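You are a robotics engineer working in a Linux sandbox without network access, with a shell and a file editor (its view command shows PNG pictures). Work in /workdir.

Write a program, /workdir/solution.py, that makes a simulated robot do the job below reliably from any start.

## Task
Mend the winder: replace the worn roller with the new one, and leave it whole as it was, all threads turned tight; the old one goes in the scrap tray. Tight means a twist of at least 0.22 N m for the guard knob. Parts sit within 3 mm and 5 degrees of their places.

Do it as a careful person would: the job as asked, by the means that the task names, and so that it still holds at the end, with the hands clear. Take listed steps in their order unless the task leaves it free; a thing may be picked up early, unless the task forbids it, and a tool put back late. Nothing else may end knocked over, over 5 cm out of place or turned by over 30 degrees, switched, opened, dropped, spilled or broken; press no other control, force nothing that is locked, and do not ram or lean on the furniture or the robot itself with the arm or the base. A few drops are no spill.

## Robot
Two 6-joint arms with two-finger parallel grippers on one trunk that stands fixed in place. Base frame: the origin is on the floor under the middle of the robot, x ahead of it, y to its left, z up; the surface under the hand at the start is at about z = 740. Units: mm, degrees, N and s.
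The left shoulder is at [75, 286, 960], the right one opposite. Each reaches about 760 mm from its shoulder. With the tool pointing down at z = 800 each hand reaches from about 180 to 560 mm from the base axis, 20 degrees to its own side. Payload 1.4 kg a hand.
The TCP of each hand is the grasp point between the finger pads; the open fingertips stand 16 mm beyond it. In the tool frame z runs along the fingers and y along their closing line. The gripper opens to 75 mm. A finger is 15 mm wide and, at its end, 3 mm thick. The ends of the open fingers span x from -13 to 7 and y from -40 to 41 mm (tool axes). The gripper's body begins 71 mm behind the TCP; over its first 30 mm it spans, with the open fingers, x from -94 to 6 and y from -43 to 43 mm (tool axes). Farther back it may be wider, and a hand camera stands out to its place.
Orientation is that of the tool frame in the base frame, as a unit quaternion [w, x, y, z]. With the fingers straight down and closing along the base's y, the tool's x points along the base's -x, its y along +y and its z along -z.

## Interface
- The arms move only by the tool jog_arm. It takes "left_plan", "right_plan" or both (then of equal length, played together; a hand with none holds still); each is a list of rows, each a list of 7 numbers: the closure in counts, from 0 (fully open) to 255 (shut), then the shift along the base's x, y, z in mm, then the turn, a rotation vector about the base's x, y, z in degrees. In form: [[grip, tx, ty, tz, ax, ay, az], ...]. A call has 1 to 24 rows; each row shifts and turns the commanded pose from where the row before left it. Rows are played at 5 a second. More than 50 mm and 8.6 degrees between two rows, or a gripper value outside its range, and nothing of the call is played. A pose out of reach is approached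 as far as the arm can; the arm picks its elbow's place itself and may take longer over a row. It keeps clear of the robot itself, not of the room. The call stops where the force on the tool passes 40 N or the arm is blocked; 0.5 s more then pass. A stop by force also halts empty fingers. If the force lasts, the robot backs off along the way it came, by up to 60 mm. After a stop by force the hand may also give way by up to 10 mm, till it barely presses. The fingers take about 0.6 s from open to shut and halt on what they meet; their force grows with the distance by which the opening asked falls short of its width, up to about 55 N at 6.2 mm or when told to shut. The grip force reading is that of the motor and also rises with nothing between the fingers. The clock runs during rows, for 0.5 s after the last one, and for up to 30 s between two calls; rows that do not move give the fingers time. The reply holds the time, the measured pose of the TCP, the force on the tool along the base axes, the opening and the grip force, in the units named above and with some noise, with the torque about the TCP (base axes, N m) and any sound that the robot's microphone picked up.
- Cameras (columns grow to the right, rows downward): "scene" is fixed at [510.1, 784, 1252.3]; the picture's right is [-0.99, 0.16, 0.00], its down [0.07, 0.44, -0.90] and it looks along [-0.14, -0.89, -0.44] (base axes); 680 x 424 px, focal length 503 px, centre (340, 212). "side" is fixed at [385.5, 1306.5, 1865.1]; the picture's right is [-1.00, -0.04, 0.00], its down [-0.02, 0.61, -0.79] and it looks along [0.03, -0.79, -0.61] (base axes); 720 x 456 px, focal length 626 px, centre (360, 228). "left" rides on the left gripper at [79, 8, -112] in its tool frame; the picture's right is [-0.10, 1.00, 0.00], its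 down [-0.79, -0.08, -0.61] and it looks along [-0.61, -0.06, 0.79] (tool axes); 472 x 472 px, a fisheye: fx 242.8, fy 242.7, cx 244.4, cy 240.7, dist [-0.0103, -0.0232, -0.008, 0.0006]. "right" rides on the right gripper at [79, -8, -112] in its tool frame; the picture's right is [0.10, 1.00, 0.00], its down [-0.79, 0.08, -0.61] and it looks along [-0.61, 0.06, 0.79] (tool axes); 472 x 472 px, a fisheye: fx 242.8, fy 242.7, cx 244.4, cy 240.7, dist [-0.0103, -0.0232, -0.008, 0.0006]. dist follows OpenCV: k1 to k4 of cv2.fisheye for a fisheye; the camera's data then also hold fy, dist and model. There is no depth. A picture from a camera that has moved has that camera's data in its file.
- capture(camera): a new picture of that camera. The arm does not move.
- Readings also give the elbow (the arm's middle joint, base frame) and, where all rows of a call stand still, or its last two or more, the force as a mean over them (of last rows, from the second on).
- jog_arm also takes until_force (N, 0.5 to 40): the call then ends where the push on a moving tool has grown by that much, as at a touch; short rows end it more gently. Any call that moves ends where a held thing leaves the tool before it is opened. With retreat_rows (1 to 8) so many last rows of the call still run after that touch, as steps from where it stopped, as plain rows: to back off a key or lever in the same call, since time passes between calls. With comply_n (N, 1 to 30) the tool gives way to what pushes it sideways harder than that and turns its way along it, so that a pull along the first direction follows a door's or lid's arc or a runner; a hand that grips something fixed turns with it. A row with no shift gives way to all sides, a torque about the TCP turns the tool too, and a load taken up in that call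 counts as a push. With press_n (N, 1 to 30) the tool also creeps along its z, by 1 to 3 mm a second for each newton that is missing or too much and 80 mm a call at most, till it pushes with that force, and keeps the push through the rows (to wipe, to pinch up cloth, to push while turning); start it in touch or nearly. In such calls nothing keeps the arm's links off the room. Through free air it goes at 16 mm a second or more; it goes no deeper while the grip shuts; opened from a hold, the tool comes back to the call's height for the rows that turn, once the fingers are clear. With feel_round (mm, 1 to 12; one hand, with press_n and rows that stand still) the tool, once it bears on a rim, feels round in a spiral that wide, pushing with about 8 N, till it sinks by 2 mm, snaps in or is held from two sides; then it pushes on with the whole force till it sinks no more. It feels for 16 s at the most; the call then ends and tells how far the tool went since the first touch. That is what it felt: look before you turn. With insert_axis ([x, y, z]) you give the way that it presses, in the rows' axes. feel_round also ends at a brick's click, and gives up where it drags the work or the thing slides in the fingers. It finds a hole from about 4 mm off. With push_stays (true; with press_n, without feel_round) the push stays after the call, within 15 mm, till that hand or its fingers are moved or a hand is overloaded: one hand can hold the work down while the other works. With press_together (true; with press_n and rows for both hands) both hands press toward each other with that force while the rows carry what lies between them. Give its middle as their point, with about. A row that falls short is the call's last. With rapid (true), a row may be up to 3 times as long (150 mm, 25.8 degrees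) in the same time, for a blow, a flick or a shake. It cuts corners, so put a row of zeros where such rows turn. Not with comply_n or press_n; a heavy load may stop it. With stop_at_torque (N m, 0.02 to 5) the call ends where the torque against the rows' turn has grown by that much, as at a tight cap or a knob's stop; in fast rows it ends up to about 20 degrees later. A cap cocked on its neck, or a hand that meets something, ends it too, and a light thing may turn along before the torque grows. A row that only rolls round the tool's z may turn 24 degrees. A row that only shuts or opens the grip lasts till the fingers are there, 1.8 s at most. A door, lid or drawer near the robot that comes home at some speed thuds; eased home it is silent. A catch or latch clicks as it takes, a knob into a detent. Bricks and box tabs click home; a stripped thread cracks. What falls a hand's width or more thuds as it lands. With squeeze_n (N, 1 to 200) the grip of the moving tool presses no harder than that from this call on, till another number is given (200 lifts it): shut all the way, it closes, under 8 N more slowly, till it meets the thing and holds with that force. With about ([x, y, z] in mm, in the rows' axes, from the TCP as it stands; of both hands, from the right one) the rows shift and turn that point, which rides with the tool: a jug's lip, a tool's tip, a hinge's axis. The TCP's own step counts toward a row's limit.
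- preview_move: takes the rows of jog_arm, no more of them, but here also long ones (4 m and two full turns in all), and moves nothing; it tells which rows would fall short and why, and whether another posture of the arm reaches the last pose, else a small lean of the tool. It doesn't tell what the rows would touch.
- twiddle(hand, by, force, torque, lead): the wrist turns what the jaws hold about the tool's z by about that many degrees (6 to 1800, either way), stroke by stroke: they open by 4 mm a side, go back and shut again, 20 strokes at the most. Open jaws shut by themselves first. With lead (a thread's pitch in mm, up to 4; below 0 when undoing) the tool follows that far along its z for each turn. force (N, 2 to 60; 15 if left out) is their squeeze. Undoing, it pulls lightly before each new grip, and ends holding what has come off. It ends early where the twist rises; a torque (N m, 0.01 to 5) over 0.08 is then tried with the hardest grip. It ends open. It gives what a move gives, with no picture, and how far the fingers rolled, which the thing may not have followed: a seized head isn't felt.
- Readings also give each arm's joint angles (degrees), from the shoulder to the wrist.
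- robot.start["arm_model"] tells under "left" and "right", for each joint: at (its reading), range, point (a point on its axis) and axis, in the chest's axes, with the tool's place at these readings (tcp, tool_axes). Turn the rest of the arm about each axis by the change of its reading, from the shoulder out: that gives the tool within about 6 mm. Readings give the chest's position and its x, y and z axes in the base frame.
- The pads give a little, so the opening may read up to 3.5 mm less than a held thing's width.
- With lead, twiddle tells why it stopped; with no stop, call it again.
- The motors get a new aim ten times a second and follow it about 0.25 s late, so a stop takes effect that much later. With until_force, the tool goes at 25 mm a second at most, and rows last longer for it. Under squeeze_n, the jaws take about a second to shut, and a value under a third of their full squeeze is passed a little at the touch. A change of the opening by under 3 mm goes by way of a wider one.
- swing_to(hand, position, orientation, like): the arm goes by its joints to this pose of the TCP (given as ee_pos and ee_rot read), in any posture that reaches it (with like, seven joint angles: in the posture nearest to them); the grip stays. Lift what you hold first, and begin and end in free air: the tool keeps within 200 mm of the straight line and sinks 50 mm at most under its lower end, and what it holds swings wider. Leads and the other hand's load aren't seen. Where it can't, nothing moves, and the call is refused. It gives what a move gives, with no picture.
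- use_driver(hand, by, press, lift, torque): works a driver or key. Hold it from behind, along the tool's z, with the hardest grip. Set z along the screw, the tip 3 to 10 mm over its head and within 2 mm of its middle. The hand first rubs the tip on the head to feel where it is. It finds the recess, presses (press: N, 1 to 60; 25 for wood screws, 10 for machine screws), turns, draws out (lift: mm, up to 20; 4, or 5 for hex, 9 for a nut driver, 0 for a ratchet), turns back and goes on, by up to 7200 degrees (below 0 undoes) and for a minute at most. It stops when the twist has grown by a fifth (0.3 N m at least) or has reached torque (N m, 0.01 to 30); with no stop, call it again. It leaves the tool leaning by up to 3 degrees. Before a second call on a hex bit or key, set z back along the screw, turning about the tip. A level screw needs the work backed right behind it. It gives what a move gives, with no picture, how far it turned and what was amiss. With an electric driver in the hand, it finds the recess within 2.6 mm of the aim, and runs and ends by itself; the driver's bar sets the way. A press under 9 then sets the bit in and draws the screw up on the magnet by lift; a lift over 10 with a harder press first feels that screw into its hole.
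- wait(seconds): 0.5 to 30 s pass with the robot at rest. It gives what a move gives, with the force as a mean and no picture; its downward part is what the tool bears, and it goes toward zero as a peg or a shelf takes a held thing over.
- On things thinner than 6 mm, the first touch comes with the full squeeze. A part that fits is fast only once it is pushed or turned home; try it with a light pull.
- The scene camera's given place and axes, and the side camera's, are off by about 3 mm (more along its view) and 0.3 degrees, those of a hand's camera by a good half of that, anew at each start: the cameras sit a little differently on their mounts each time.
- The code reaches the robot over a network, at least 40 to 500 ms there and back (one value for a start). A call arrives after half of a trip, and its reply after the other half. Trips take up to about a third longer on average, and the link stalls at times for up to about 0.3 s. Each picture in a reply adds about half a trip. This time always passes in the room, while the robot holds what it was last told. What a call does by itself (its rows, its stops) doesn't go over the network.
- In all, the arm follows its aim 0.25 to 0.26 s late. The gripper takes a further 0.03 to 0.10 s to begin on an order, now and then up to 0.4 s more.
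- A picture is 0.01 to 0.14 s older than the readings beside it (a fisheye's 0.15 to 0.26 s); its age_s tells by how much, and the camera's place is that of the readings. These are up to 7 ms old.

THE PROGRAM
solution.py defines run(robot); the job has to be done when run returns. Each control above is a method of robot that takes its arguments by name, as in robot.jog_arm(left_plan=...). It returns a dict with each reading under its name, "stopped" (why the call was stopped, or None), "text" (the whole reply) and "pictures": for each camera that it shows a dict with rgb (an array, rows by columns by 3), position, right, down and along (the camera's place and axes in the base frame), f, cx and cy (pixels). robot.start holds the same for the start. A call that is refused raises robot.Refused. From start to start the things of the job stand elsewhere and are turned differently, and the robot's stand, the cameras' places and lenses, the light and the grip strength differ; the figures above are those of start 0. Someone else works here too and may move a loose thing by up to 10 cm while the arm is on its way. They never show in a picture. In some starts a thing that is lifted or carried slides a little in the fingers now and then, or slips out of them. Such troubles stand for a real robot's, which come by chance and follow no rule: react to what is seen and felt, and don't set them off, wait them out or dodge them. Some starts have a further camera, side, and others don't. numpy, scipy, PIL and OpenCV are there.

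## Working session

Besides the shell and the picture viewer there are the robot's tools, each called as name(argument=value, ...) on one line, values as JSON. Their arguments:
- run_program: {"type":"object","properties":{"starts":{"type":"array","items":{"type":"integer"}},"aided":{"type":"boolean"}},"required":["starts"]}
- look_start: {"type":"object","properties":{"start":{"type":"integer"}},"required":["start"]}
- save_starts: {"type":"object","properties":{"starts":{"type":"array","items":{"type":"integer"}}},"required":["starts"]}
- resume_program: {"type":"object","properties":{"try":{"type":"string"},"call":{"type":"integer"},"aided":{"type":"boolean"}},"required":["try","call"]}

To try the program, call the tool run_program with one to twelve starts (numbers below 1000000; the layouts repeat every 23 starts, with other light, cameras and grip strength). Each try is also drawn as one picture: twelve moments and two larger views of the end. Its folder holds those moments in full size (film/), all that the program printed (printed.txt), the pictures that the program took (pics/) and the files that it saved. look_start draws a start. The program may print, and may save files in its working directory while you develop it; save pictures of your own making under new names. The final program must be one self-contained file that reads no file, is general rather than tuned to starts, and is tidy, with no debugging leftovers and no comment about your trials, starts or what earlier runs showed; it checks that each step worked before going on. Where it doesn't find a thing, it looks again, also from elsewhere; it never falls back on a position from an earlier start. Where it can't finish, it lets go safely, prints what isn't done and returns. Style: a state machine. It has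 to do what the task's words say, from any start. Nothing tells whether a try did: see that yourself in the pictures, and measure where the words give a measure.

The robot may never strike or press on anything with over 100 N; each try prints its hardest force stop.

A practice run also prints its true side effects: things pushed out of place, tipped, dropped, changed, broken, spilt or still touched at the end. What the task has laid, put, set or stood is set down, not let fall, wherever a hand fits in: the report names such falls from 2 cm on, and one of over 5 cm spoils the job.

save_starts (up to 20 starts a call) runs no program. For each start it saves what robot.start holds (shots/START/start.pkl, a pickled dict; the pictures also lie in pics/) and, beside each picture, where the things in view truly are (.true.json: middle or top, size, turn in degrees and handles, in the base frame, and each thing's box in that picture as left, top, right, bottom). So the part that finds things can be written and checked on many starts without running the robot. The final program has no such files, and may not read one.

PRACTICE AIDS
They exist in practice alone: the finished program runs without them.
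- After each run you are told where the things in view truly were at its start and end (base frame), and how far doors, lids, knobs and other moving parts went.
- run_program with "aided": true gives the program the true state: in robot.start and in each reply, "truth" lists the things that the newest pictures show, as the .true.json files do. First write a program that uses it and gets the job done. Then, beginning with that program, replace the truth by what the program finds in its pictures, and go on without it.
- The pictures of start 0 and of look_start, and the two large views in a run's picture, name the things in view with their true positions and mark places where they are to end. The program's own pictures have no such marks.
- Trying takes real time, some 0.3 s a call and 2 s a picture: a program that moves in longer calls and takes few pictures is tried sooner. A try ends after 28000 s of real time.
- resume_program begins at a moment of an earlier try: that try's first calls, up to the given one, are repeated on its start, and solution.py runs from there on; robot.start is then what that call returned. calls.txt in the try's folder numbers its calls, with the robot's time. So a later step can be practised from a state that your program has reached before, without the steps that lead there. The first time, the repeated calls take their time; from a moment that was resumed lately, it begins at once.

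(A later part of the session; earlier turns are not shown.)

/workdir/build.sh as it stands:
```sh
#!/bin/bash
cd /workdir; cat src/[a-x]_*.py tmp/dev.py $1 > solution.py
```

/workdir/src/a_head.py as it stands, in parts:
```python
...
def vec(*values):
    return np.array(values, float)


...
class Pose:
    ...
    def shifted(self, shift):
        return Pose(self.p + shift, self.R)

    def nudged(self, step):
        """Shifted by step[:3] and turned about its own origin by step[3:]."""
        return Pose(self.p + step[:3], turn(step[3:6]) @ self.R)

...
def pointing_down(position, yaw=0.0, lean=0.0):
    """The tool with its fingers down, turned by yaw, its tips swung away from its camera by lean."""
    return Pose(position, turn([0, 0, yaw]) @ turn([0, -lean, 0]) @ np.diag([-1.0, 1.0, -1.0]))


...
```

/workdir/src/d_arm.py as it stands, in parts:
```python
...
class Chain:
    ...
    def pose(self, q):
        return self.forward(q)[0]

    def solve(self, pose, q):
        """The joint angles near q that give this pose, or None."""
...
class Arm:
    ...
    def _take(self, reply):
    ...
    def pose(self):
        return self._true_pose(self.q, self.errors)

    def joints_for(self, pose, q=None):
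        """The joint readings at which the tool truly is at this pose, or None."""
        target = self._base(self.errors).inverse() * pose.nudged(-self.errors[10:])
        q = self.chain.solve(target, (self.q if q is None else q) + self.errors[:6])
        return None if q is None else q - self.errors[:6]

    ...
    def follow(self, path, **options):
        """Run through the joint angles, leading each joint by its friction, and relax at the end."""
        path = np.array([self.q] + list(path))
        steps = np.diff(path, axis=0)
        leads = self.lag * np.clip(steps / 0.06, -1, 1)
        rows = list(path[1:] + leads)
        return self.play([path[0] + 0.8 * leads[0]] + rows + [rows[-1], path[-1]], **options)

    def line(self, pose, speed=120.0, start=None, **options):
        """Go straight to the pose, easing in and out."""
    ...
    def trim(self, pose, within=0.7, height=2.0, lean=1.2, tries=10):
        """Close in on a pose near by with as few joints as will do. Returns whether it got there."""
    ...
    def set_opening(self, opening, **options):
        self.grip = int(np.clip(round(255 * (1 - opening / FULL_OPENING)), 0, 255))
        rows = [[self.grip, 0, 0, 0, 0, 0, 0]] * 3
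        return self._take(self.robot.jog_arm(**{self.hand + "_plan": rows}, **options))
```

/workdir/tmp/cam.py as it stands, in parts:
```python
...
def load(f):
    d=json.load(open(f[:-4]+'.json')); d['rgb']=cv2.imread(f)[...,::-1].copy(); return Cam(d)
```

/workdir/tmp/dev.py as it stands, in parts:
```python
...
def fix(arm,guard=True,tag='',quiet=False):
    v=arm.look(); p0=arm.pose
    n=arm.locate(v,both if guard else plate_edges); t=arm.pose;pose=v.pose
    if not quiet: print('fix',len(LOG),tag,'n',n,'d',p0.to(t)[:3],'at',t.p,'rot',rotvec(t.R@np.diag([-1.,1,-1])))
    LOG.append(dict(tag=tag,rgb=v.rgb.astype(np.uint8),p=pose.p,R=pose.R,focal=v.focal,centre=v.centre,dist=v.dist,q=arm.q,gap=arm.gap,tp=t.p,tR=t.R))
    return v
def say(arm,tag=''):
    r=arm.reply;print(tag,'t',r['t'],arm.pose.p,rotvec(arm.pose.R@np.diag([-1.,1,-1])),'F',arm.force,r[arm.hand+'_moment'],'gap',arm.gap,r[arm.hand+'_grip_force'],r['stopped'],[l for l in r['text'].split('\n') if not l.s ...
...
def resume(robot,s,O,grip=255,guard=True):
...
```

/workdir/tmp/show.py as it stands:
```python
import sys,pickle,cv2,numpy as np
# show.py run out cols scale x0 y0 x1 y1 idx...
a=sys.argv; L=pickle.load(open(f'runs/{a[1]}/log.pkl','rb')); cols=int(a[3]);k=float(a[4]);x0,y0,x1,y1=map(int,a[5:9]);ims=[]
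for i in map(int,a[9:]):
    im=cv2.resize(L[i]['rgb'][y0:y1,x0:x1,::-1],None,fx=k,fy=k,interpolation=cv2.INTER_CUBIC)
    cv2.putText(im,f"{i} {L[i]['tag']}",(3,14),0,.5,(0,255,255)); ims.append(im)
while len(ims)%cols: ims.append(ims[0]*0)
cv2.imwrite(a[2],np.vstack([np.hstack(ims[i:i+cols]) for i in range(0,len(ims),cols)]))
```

View /workdir/start0/pics/000_scene.png

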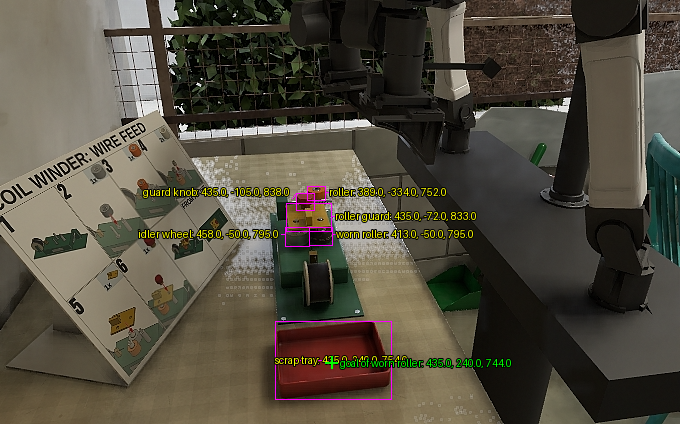

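```bash
cd /workdir && grep -v '^$' runs/011_start0/printed.txt | cut -c1-260; python3 -c "
import pickle
L=pickle.load(open('runs/011_start0/log.pkl','rb'))
print([(i,l['tag']) for i,l in enumerate(L)])"; cat shots/0/pics/*right.true.json | head -c 3000
```

```text
fix 0  n 259 d [-2.75 -5.15 -8.22] at [ -2.82 -59.1  141.39] rot [  0.64   0.54 114.57]
fix 1  n 250 d [-0.03  0.01 -0.03] at [ -2.85 -59.08 141.36] rot [  0.64   0.54 114.57]
fix 2 knob carried n 161 d [ 1.85  0.29 -0.31] at [ -59.18 -100.01  147.24] rot [ 0.1   0.05 60.32]
fix 4 knob over n 138 d [ 0.06 -0.01 -0.01] at [-120.   -130.21   33.29] rot [-0.3  -0.02 29.54]
touch t 489.9 [-123.59 -132.55   19.84] [-0.46  1.19 29.84] F [0.2 0.8 1.9] [0.0, -0.01, -0.02] gap 32.7 21.2 None []
fix 5 knob down n 147 d [-0.09  0.32  0.12] at [-123.68 -132.24   19.95] rot [-0.53  1.14 29.86]
fix 6 knob open n 141 d [-0.47  1.83 -0.17] at [-126.   -126.92   19.92] rot [ 0.38  1.26 30.37]
fix 7 knob left n 132 d [ 0.12 -0.09 -0.  ] at [-124.59 -126.22   65.15] rot [ 0.52  0.92 30.45]
fix 9 stud n 304 d [0.03 0.02 0.02] at [-30.08 -30.5  148.35] rot [-0.34 -4.4   0.25]
fix 11 tab over n 185 d [ 0.31 -0.21 -0.12] at [  0.09   7.53 128.29] rot [ 0.24 -0.34 89.7 ]
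fix 13 tab at n 170 d [-0.39  0.78  0.06] at [ -0.91   8.27 103.39] rot [ 0.77 -0.11 89.95]
tab t 529.3 [ -1.01   8.39 103.36] [ 0.87 -0.11 89.93] F [-0.04 -0.14  0.21] [-0.03, -0.03, 0.01] gap 11.7 34.0 None []
fix 14 tab held n 180 d [-0.07 -0.13  0.02] at [ -1.08   8.26 103.37] rot [ 0.79 -0.13 89.97]
lift t 532.2 [ -0.41   8.49 127.37] [ 0.71  0.14 90.07] F [-3.6 -2.3 -1.9] [0.06, -0.03, -0.02] gap 11.7 34.1 None []
fix 15 guard lifted n 44 d [0.42 0.11 0.13] at [  0.    8.6 127.5] rot [ 0.7   0.   90.02]
fix 16 guard carried n 73 d [-1.39 -1.49 -0.16] at [-132.56   37.34  123.75] rot [ 0.38  1.19 90.66]
fix 18 guard over n 58 d [ 1.   -0.15 -0.09] at [-129.41   40.67   31.81] rot [-0.12  0.77 90.4 ]
touch t 558.5 [-131.37   37.37   22.46] [-0.06  0.51 89.92] F [-0.4 -0.6  3.2] [0.07, -0.12, -0.01] gap 11.7 34.4 None []
fix 19 guard down n 56 d [-0.25  0.11 -0.  ] at [-131.62   37.48   22.46] rot [-0.05  0.51 89.93]
fix 20 guard open n 46 d [0.08 0.09 0.11] at [-129.51   40.47   22.14] rot [ 0.12 -0.44 89.94]
fix 21 guard left n 63 d [-0.16  0.2   0.17] at [-130.55   39.54   66.51] rot [ 0.14 -0.19 90.  ]
fix 22 bare n 190 d [-0.75  0.44  0.68] at [-60.47   1.19 148.78] rot [ 2.26 -4.81 45.26]
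fix 23 bare n 98 d [-0.72  0.18  0.31] at [ -1.38 -60.94 128.5 ] rot [-0.03  0.75 89.17]
fix 24 bare n 41 d [ 0.65  0.05 -0.26] at [ -1.72   0.6  129.53] rot [ 0.    0.07 90.22]
fix 25 bare n 201 d [ 1.39 -0.78  0.32] at [-48.31 -31.28 119.18] rot [-0.65 -9.82  0.26]
fix 26 bare n 156 d [ 0.39 -0.63 -0.03] at [-20.41  -1.97 128.83] rot [ -1.43  -2.49 -44.86]
fix 28 collar over n 188 d [ 0.28  0.03 -0.08] at [-22.22   0.06 114.76] rot [-0.45 -0.1   0.15]
fix 30 collar at n 176 d [0.02 0.04 0.03] at [-23.41   0.37  85.24] rot [-0.06  0.4   0.17]
collar t 594.2 [-23.63   0.34  85.27] [-0.09  0.45  0.17] F [ 0.98  0.77 -0.01] [-0.02, -0.02, 0.0] gap 18.7 16.4 None []
fix 31 collar held n 176 d [ 0.18  0.01 -0.05] at [-23.45   0.36  85.22] rot [-0.1   0.4   0.18]
lift t 597.1 [-23.86   0.08 110.4 ] [-0.45  0.77  0.21] F [2.5 0.9 0.7] [0.01, 0.03, -0.01] gap 18.7 16.9 None []
fix 32 collar lifted n 188 d [-0.49 -0.04 -0.39] at [-24.35   0.04 110.01] rot [-0.45  0.83  0.13]
fix 33 collar carried n 162 d [-0.02  1.6   0.32] at [-119.79 -198.9   121.75] rot [ 0.36 -0.25 -0.22]
fix 35 collar over n 126 d [ 0.53 -0.57  0.37] at [-119.06 -201.41   31.29] rot [ 0.14 -0.08  0.07]
touch t 611.0 [-123.46 -201.61   16.18] [-0.15  0.9   0.06] F [-1.4 -1.4  5.6] [-0.05, 0.04, 0.01] gap 18.7 16.8 None []
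fix 36 collar down n 107 d [ 0.15 -0.51  0.3 ] at [-123.31 -202.12   16.48] rot [-0.07  0.91  0.03]
fix 37 collar open n 109 d [-0.1   0.02 -0.09] at [-117.37 -201.1    15.48] rot [ 0.21 -0.51  0.07]
fix 38 collar left n 160 d [-0.44  0.65 -0.26] at [-117.78 -201.06   59.79] rot [ 0.18 -0.58  0.02]
fix 40 roller over n 190 d [-0.15 -0.09  0.21] at [-22.31   0.2  113.95] rot [ 0.03 -0.2   0.09]
fix 42 roller at n 139 d [ 0.63 -0.34 -0.04] at [-22.29  -0.73  62.51] rot [-0.68  0.04 -0.25]
 t 637.0 [-22.29  -0.73  62.51] [-0.68  0.04 -0.25] F [-0.9 -0.7 -0.5] [-0.02, -0.01, 0.02] gap 56.0 0.1 None []
roller t 638.9 [-21.74   0.29  62.71] [-0.27 -0.01 -0.31] F [0.34 0.62 0.39] [-0.04, -0.01, -0.02] gap 43.2 21.6 None []
fix 43 roller held n 133 d [-0.21 -0.09 -0.13] at [-21.95   0.2   62.59] rot [-0.32  0.04 -0.32]
lift t 643.2 [-21.76   0.08 114.35] [-0.55  0.37 -0.24] F [ 2.1  2.4 -0.5] [0.01, 0.02, -0.03] gap 43.2 21.3 None []
fix 44 roller lifted n 191 d [-0.56  0.18 -0.73] at [-22.32   0.26 113.61] rot [-0.46  0.39 -0.32]
[(0, ''), (1, ''), (2, 'knob carried'), (3, 'knob over'), (4, 'knob over'), (5, 'knob down'), (6, 'knob open'), (7, 'knob left'), (8, 'stud'), (9, 'stud'), (10, 'tab over'), (11, 'tab over'), (12, 'tab at'), (13, 'tab at'), (14, 'tab held'), (15, 'guard lifted'), (16, 'guard carried'), (17, 'guard over'), (18, 'guard over'), (19, 'guard down'), (20, 'guard open'), (21, 'guard left'), (22, 'bare'), (23, 'bare'), (24, 'bare'), (25, 'bare'), (26, 'bare'), (27, 'collar over'), (28, 'collar over'), (29, 'collar at'), (30, 'collar at'), (31, 'collar held'), (32, 'collar lifted'), (33, 'collar carried'), (34, 'collar over'), (35, 'collar over'), (36, 'collar down'), (37, 'collar open'), (38, 'collar left'), (39, 'roller over'), (40, 'roller over'), (41, 'roller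 at'), (42, 'roller at'), (43, 'roller held'), (44, 'roller lifted')]
{"time_s": 0.0, "things": [{"name": "roller", "centre": [389.0, -334.0, 752.0], "size": [44.0, 44.0, 24.0], "yaw": -133.0, "tilt": 0, "foot_top_z": [740.0, 764.0], "box": [121, 183, 150, 214]}, {"name": "idler wheel", "centre": [458.0, -50.0, 795.0], "size": [44.0, 44.0, 24.0], "yaw": -90.0, "tilt": 0, "foot_top_z": [783.0, 807.0]}, {"name": "roller guard", "centre": [435.0, -72.0, 833.0], "size": [100.0, 76.0, 24.0], "yaw": -90.0, "tilt": 0, "foot_top_z": [821.0, 845.0], "box": [257, 229, 329, 273]}, {"name": "guard knob", "centre": [435.0, -105.0, 838.0], "size": [34.0, 34.0, 26.0], "yaw": -90.0, "tilt": 0, "foot_top_z": [825.0, 851.0], "box": [259, 247, 283, 273]}, {"name": "worn roller", "centre": [413.0, -50.0, 795.0], "size": [44.0, 44.0, 24.0], "yaw": -90.0, "tilt": 0, "foot_top_z": [783.0, 807.0], "box": [290, 215, 319, 232]}, {"name": "scrap tray", "top": [435.0, 240.0, 744.0], "size": [140.0, 100.0], "yaw": 0.0}, {"name": "scrap tray", "centre": [435.0, 240.0, 754.0], "size": [150.0, 110.0, 28.0], "yaw": 0.0, "tilt": 0, "foot_top_z": [740.0, 768.0], "box": [386, 202, 446, 272]}]}
```

```bash
cd /workdir && python3 tmp/show.py 011_start0 tmp/a.png 4 1 0 0 472 472 0 4 7 9 11 15 18 21 22 25 28 32 && python3 tmp/show.py 011_start0 tmp/b.png 3 1.3 0 0 472 472 24 35 38 40 43 44
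```

```text
(no output)
```

View /workdir/tmp/a.png

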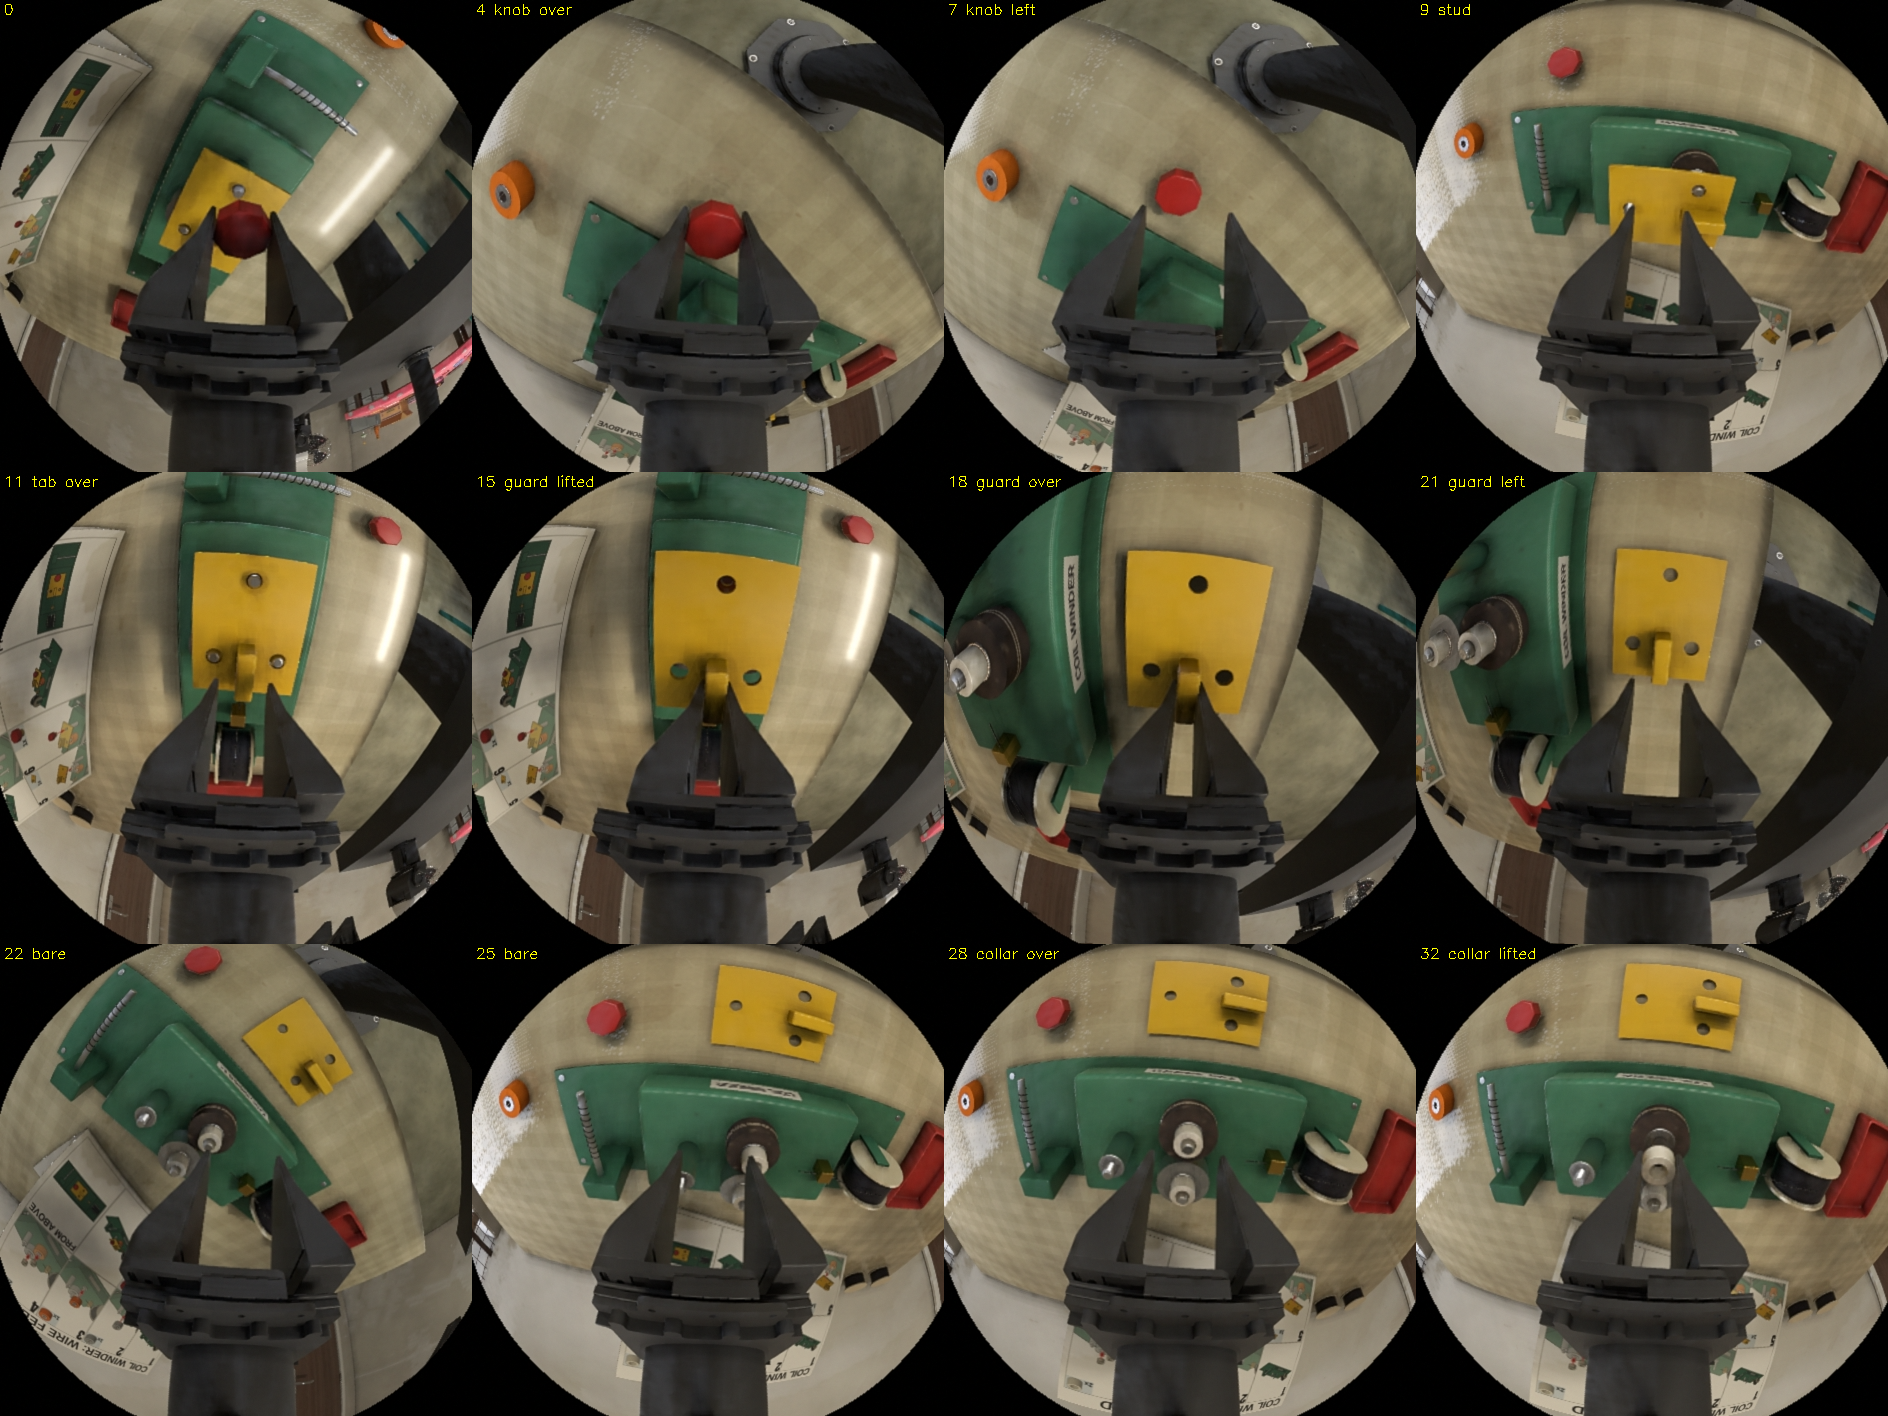

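View /workdir/tmp/b.png

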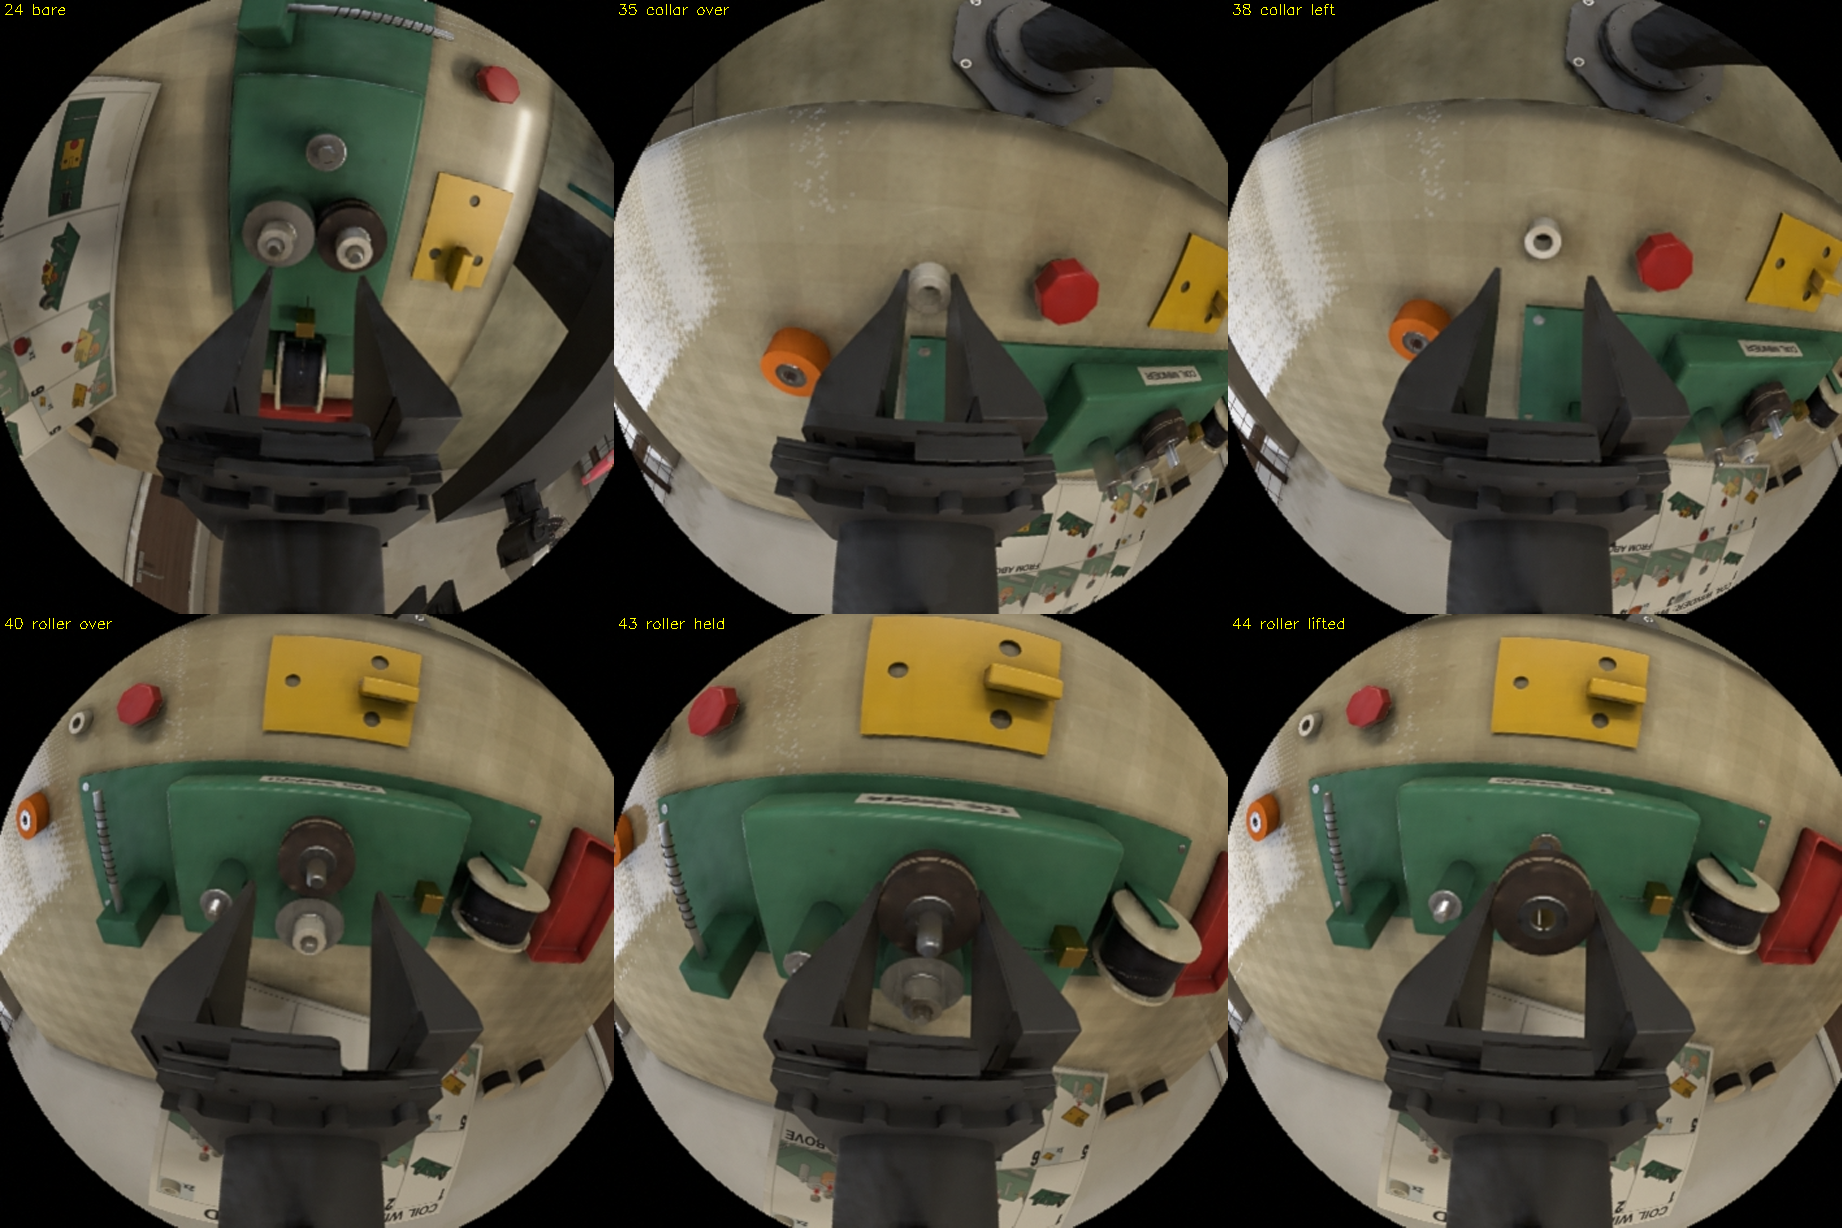

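```bash
cd /workdir && for d in runs/009_start0 runs/009_start6 runs/009_start7 runs/010_start0 runs/011_start0; do echo $d; ls -la --time-style=full-iso $d | awk '{print $7,$9}' | tail -n +2 | tr '\n' ';'; echo; tail -2 $d/calls.txt | cut -c1-200; done; grep -v '^$' runs/010_start0/printed.txt | cut -c1-200 | head -24; grep -v '^$' runs/010_start0/printed.txt | cut -c1-200 | tail -12
cat > tmp/e5.py <<'E'
def main(robot):
    R,L=resume(robot,0,[435,-50,740])
    A=pointing_down([0,-55,118],115)
    R.line(A,speed=40); fix(R); R.trim(A,height=1); fix(R,tag='over')
    R.follow([R.joints_for(A.shifted([0,0,-d])) for d in (1,2,3,4,5,6,7)]); say(R,'down'); fix(R,tag='down')
    z=112
    for i in range(24):
        if i:
            R.line(pointing_down([0,-55,z],115)); say(R,'back')
            R.set_opening(0,squeeze_n=12); say(R,'grip')
            z=R.pose.p[2]
        st=R.line(pointing_down([0,-55,z-.5],-20),start=pointing_down([0,-55,z],115),stop_at_torque=0.15); say(R,'turned')
        if i<3:
            fix(R,tag='turned')
            P=R.pose
            R.follow([R.joints_for(P.shifted([0,0,d])) for d in (2,4,6)]); say(R,'pull')
            R.follow([R.joints_for(P.shifted([0,0,d])) for d in (4,2,0)]); say(R,'unpull')
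        if st and i>10: break
        R.set_opening(48)
        z=113.5-.47*i
    fix(R,tag='stopped')
    R.set_opening(48)
    R.line(pointing_down([0,-55,106],60)); fix(R); R.trim(pointing_down([0,-55,106],60),within=1)
    R.set_opening(0,squeeze_n=35); say(R,'grip')
    for k in range(14):
        R.aim=R.aim.nudged(vec(0,0,0,0,0,-2))
        R._take(robot.jog_arm(right_plan=[[255,0,0,0,0,0,-1]]*2+[[255,0,0,0,0,0,0]]*3)); say(R,'step'); print(R.q[-1],R.chain.solve(R.aim,R.q)[-1])
        if abs(R.reply['right_moment'][2])>0.5: break
    R.set_opening(48); say(R); R.line(R.pose.shifted([0,0,40]))
E
./build.sh tmp/e5.py
```

```text
runs/009_start0
18:48:41.379870898 .;18:59:39.419898653 ..;00:00:00.000000000 calls.txt;18:48:41.363870897 film;00:00:00.000000000 film.png;18:48:33.151870551 log.pkl;18:48:33.046033502 pics;18:48:33.151870551 printed.txt;18:47:27.206798351 solution.py;18:48:33.141511401 start.pkl;
38 69.6 s jog_arm
39 69.6 s capture
runs/009_start6
18:48:44.539871031 .;18:59:39.419898653 ..;00:00:00.000000000 calls.txt;18:48:44.519871030 film;00:00:00.000000000 film.png;18:48:37.455870732 log.pkl;18:48:37.373219657 pics;18:48:37.455870732 printed.txt;18:47:29.299766108 solution.py;18:48:37.452314264 start.pkl;
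38 69.9 s jog_arm
39 69.9 s capture
runs/009_start7
18:48:45.515871072 .;18:59:39.419898653 ..;00:00:00.000000000 calls.txt;18:48:45.495871071 film;00:00:00.000000000 film.png;18:48:38.427870773 log.pkl;18:48:38.358816222 pics;18:48:38.427870773 printed.txt;18:47:26.306551627 solution.py;18:48:38.425478650 start.pkl;
38 78.2 s jog_arm
39 78.4 s capture
runs/010_start0
18:58:51.523896633 .;18:59:39.419898653 ..;00:00:00.000000000 calls.txt;18:58:51.435896629 film;00:00:00.000000000 film.png;18:58:25.939895554 log.pkl;18:58:25.890782178 pics;18:58:25.939895554 printed.txt;18:50:09.591053637 solution.py;
242 472.0 s jog_arm
243 472.0 s capture
runs/011_start0
19:10:13.791925410 .;18:59:39.419898653 ..;00:00:00.000000000 calls.txt;19:10:13.775925409 film;00:00:00.000000000 film.png;19:09:39.839923978 log.pkl;19:09:39.792018299 pics;19:09:39.839923978 printed.txt;18:59:39.426400824 solution.py;
362 643.2 s jog_arm
363 643.3 s capture
fix 0  n 266 d [15.69  2.23 -1.21] at [-138.84 -103.59  257.56] rot [ 0.06  4.2  -1.79]
fix 1  n 297 d [-0.48  1.67 -0.76] at [-32.06 -53.66 157.75] rot [ 0.21 -7.04  0.41]
fix 2  n 323 d [ 2.2  -0.77  0.42] at [  1.41 -57.26 127.98] rot [ -0.42   0.06 -20.22]
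grip t 17.6 [  0.64 -54.25 105.4 ] [  0.32  -0.26 -20.22] F [1.11 0.32 0.23] [0.02, 0.05, 0.0] gap 32.8 21.3 None []
turned t 24.7 [  2.75 -53.42 106.67] [ -0.38  -0.69 114.54] F [0.4 0.7 1.3] [-0.06, 0.1, -0.02] gap 32.8 22.0 None []
pull t 26.6 [ -1.83 -57.08 105.74] [  0.36  -0.66 114.17] F [-2.5 -1.8 -4.3] [-0.03, 0.0, 0.0] gap 32.8 21.3 None []
grip t 40.6 [  0.08 -53.26 104.44] [ -0.07   0.61 -19.93] F [ 0.97  0.44 -0.12] [-0.02, 0.06, 0.03] gap 32.7 21.7 None []
turned t 47.7 [  1.25 -54.3  105.7 ] [ -0.2   -0.74 114.53] F [-1.9  0.7  0.4] [0.07, -0.2, -0.06] gap 32.7 21.1 None []
pull t 49.6 [ -2.09 -55.8  105.47] [  0.35  -0.76 114.31] F [ 0.  -0.2 -4.1] [0.03, -0.19, 0.04] gap 32.7 21.5 None []
grip t 63.4 [  0.16 -53.32 105.82] [ -0.46  -0.07 -20.1 ] F [1.95 0.5  0.47] [0.01, 0.01, 0.01] gap 32.5 21.6 None []
turned t 70.6 [  0.5  -54.05 106.96] [ -0.4   -0.3  114.14] F [-1.2 -0.2  0.5] [0.14, -0.27, -0.1] gap 32.5 21.7 None []
pull t 72.5 [ -2.07 -56.06 106.48] [  0.06  -0.38 113.87] F [-1.4 -1.6 -3.5] [0.05, -0.11, 0.0] gap 32.5 22.1 None []
grip t 83.2 [ -0.37 -53.7  106.87] [ -0.39   0.44 -19.6 ] F [ 1.08  0.38 -0.06] [0.04, 0.04, 0.02] gap 32.4 21.4 None []
turned t 90.4 [ -0.58 -55.33 108.15] [ -0.27  -0.21 114.59] F [-1.5 -1.3 -0.3] [0.0, -0.08, 0.01] gap 32.4 21.0 None []
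pull t 92.4 [ -1.13 -56.23 107.99] [ -0.06  -0.5  114.41] F [ 1.3  0.7 -3.3] [-0.04, 0.02, 0.04] gap 32.4 21.5 None []
grip t 112.5 [ -0.57 -53.58 106.08] [ -0.25   0.08 -19.67] F [-0.15  0.13 -0.28] [0.04, -0.06, 0.01] gap 32.4 21.9 None []
turned t 119.7 [ -0.15 -55.17 107.23] [ -0.03  -0.63 114.43] F [ 0.4 -0.6  0. ] [-0.03, 0.08, -0.06] gap 32.4 21.6 None []
pull t 121.6 [ -1.33 -56.44 107.11] [  0.42  -0.9  114.2 ] F [-0.2 -0.2 -2.6] [-0.01, -0.03, -0.02] gap 32.4 22.0 None []
grip t 132.2 [ -0.1  -54.18 107.62] [  0.03   0.47 -19.66] F [-0.61  0.03  0.11] [0.01, 0.0, -0.01] gap 32.6 21.9 None []
turned t 139.4 [ -0.01 -55.66 108.57] [  0.07  -0.45 114.53] F [-0.7 -0.1 -0.4] [-0.02, 0.01, -0.02] gap 32.6 21.4 None []
pull t 141.3 [ -1.14 -56.13 108.75] [  0.51  -0.86 114.11] F [ 1.8  0.8 -4.3] [-0.05, -0.04, -0.01] gap 32.6 21.8 None []
grip t 167.8 [ -0.53 -55.17 107.56] [  0.74   1.03 -20.25] F [ 0.    0.38 -0.11] [-0.07, 0.06, 0.01] gap 32.8 21.3 None []
turned t 174.9 [  0.45 -56.89 108.46] [ -0.11  -0.27 114.62] F [-1.2 -1.   0.3] [0.03, 0.04, -0.03] gap 32.8 21.6 None []
pull t 176.9 [ -0.66 -58.4  108.38] [  0.34  -0.44 114.36] F [-0.5 -2.4 -4.3] [-0.03, 0.0, -0.01] gap 32.8 22.0 None []
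grip t 401.7 [  0.2  -55.11 111.95] [  0.91   0.83 -20.31] F [2.31 1.6  0.66] [-0.09, 0.02, -0.01] gap 32.7 22.0 None []
turned t 408.9 [  0.01 -56.41 112.85] [  0.    -0.4  114.67] F [-1.4 -1.5 -0.7] [-0.07, 0.14, -0.04] gap 32.7 21.4 None []
pull t 410.8 [ -0.65 -58.85 112.56] [  0.48  -0.58 114.22] F [ 0.4 -0.1 -4.5] [-0.07, -0.07, -0.06] gap 32.7 21.7 None []
grip t 424.6 [  0.11 -54.88 112.51] [  0.17   0.41 -20.24] F [0.16 0.52 0.04] [0.02, -0.01, 0.01] gap 32.8 21.2 None []
turned t 431.8 [ -0.21 -56.88 113.1 ] [ -0.18  -0.45 114.78] F [-2.  -1.6 -0.7] [0.01, -0.01, -0.07] gap 32.8 21.5 None []
pull t 433.7 [ -0.96 -56.73 113.44] [  0.2   -0.76 114.47] F [ 1.  -0.1 -3.4] [-0.08, -0.05, 0.0] gap 32.8 20.9 None []
grip t 460.4 [ -0.12 -55.04 113.23] [  1.16   0.63 -20.48] F [ 0.78  0.91 -0.01] [-0.05, 0.03, 0.02] gap 32.4 21.6 None []
turned t 467.5 [  0.66 -56.72 114.13] [ -0.28  -0.13 114.64] F [ 0.3 -0.5 -0.4] [0.03, -0.09, -0.04] gap 32.4 21.3 None []
pull t 469.4 [ -1.04 -58.69 118.41] [  0.16   0.27 114.46] F [2.6 1.4 0.4] [-0.02, 0.01, -0.03] gap 32.4 21.5 None []
fix 37 free n 267 d [-0.46  1.1   0.5 ] at [ -1.5  -57.6  118.92] rot [  0.28   0.11 114.58]
fix 38 lifted n 259 d [-0.44 -0.13 -0.17] at [ -2.5  -58.9  141.74] rot [  0.63   0.4  114.55]
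 t 472.0 [ -2.5  -58.9  141.74] [  0.63   0.4  114.55] F [0.6 0.7 0.5] [-0.03, -0.02, -0.02] gap 32.4 21.6 None []
```

resume_program(try="010_start0", call=243)

```text
start 0: the program ran to its end; ended at 844 s after 143 calls; force stops 0; side effects: none; picture: runs/012_start0/film.png
truly, at the start (base frame, mm): roller middle [389.0, -334.0, 752.0], turned -133.0 degrees; idler wheel middle [458.0, -50.0, 795.0], turned -90.0 degrees; roller guard middle [435.0, -72.0, 833.0], turned -90.0 degrees; guard knob middle [435.0, -105.0, 838.0], turned -90.0 degrees; worn roller middle [413.0, -50.0, 795.0], turned -90.0 degrees; scrap tray top [435.0, 240.0, 744.0], turned 0.0 degrees; scrap tray middle [435.0, 240.0, 754.0], turned 0.0 degrees
truly, at the end (base frame, mm): roller middle [389.0, -334.0, 752.0], turned -133.0 degrees; idler wheel middle [458.0, -50.0, 795.0], turned -90.0 degrees; roller guard middle [435.0, -71.0, 833.0], turned -89.0 degrees; guard knob middle [435.0, -105.0, 838.0], turned 15.0 degrees; worn roller middle [413.0, -50.0, 795.0], turned -90.0 degrees; scrap tray top [435.0, 240.0, 744.0], turned 0.0 degrees; scrap tray middle [435.0, 240.0, 754.0], turned 0.0 degrees; leaflet middle [726.0, 11.0, 873.0], turned -110.0 degrees
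.53  0.33] [0.1, 0.12, 0.3] gap 32.6 30.8 None []
-27.295601100734295 -24.356987919247466
step t 834.8 [ -0.33 -55.75 104.95] [-0.28  0.1  55.33] F [-2.88 -3.28  0.13] [0.12, -0.14, 0.39] gap 32.6 31.6 None []
-25.699331882293926 -22.481110556130357
step t 836.4 [ -0.28 -55.87 105.12] [-0.38  0.21 53.47] F [-4.18 -3.96 -0.15] [0.09, 0.07, 0.39] gap 32.6 31.6 None []
-23.995180561035607 -20.608086272503225
step t 838.0 [ -0.47 -55.88 105.14] [-0.49  0.27 51.66] F [-3.76 -4.21 -0.14] [0.17, 0.15, 0.43] gap 32.6 31.4 None []
-22.297080256284847 -18.73776101053629
step t 839.5 [  0.14 -55.52 105.27] [-0.73  0.51 49.87] F [-3.92 -3.87  0.06] [0.18, 0.26, 0.43] gap 32.6 31.1 None []
-20.59968970773501 -16.869978569355354
step t 841.1 [ -0.02 -55.54 105.19] [-0.83  0.43 48.37] F [-2.14 -3.38  0.08] [0.19, 0.26, 0.54] gap 32.6 31.4 None []
-19.197499098380106 -15.004591591045612
 t 842.5 [ -0.26 -53.03 108.45] [-0.81  0.16 44.94] F [-2.83 -2.28 -1.14] [-0.01, -0.02, 0.0] gap 47.5 0.1 None []
```

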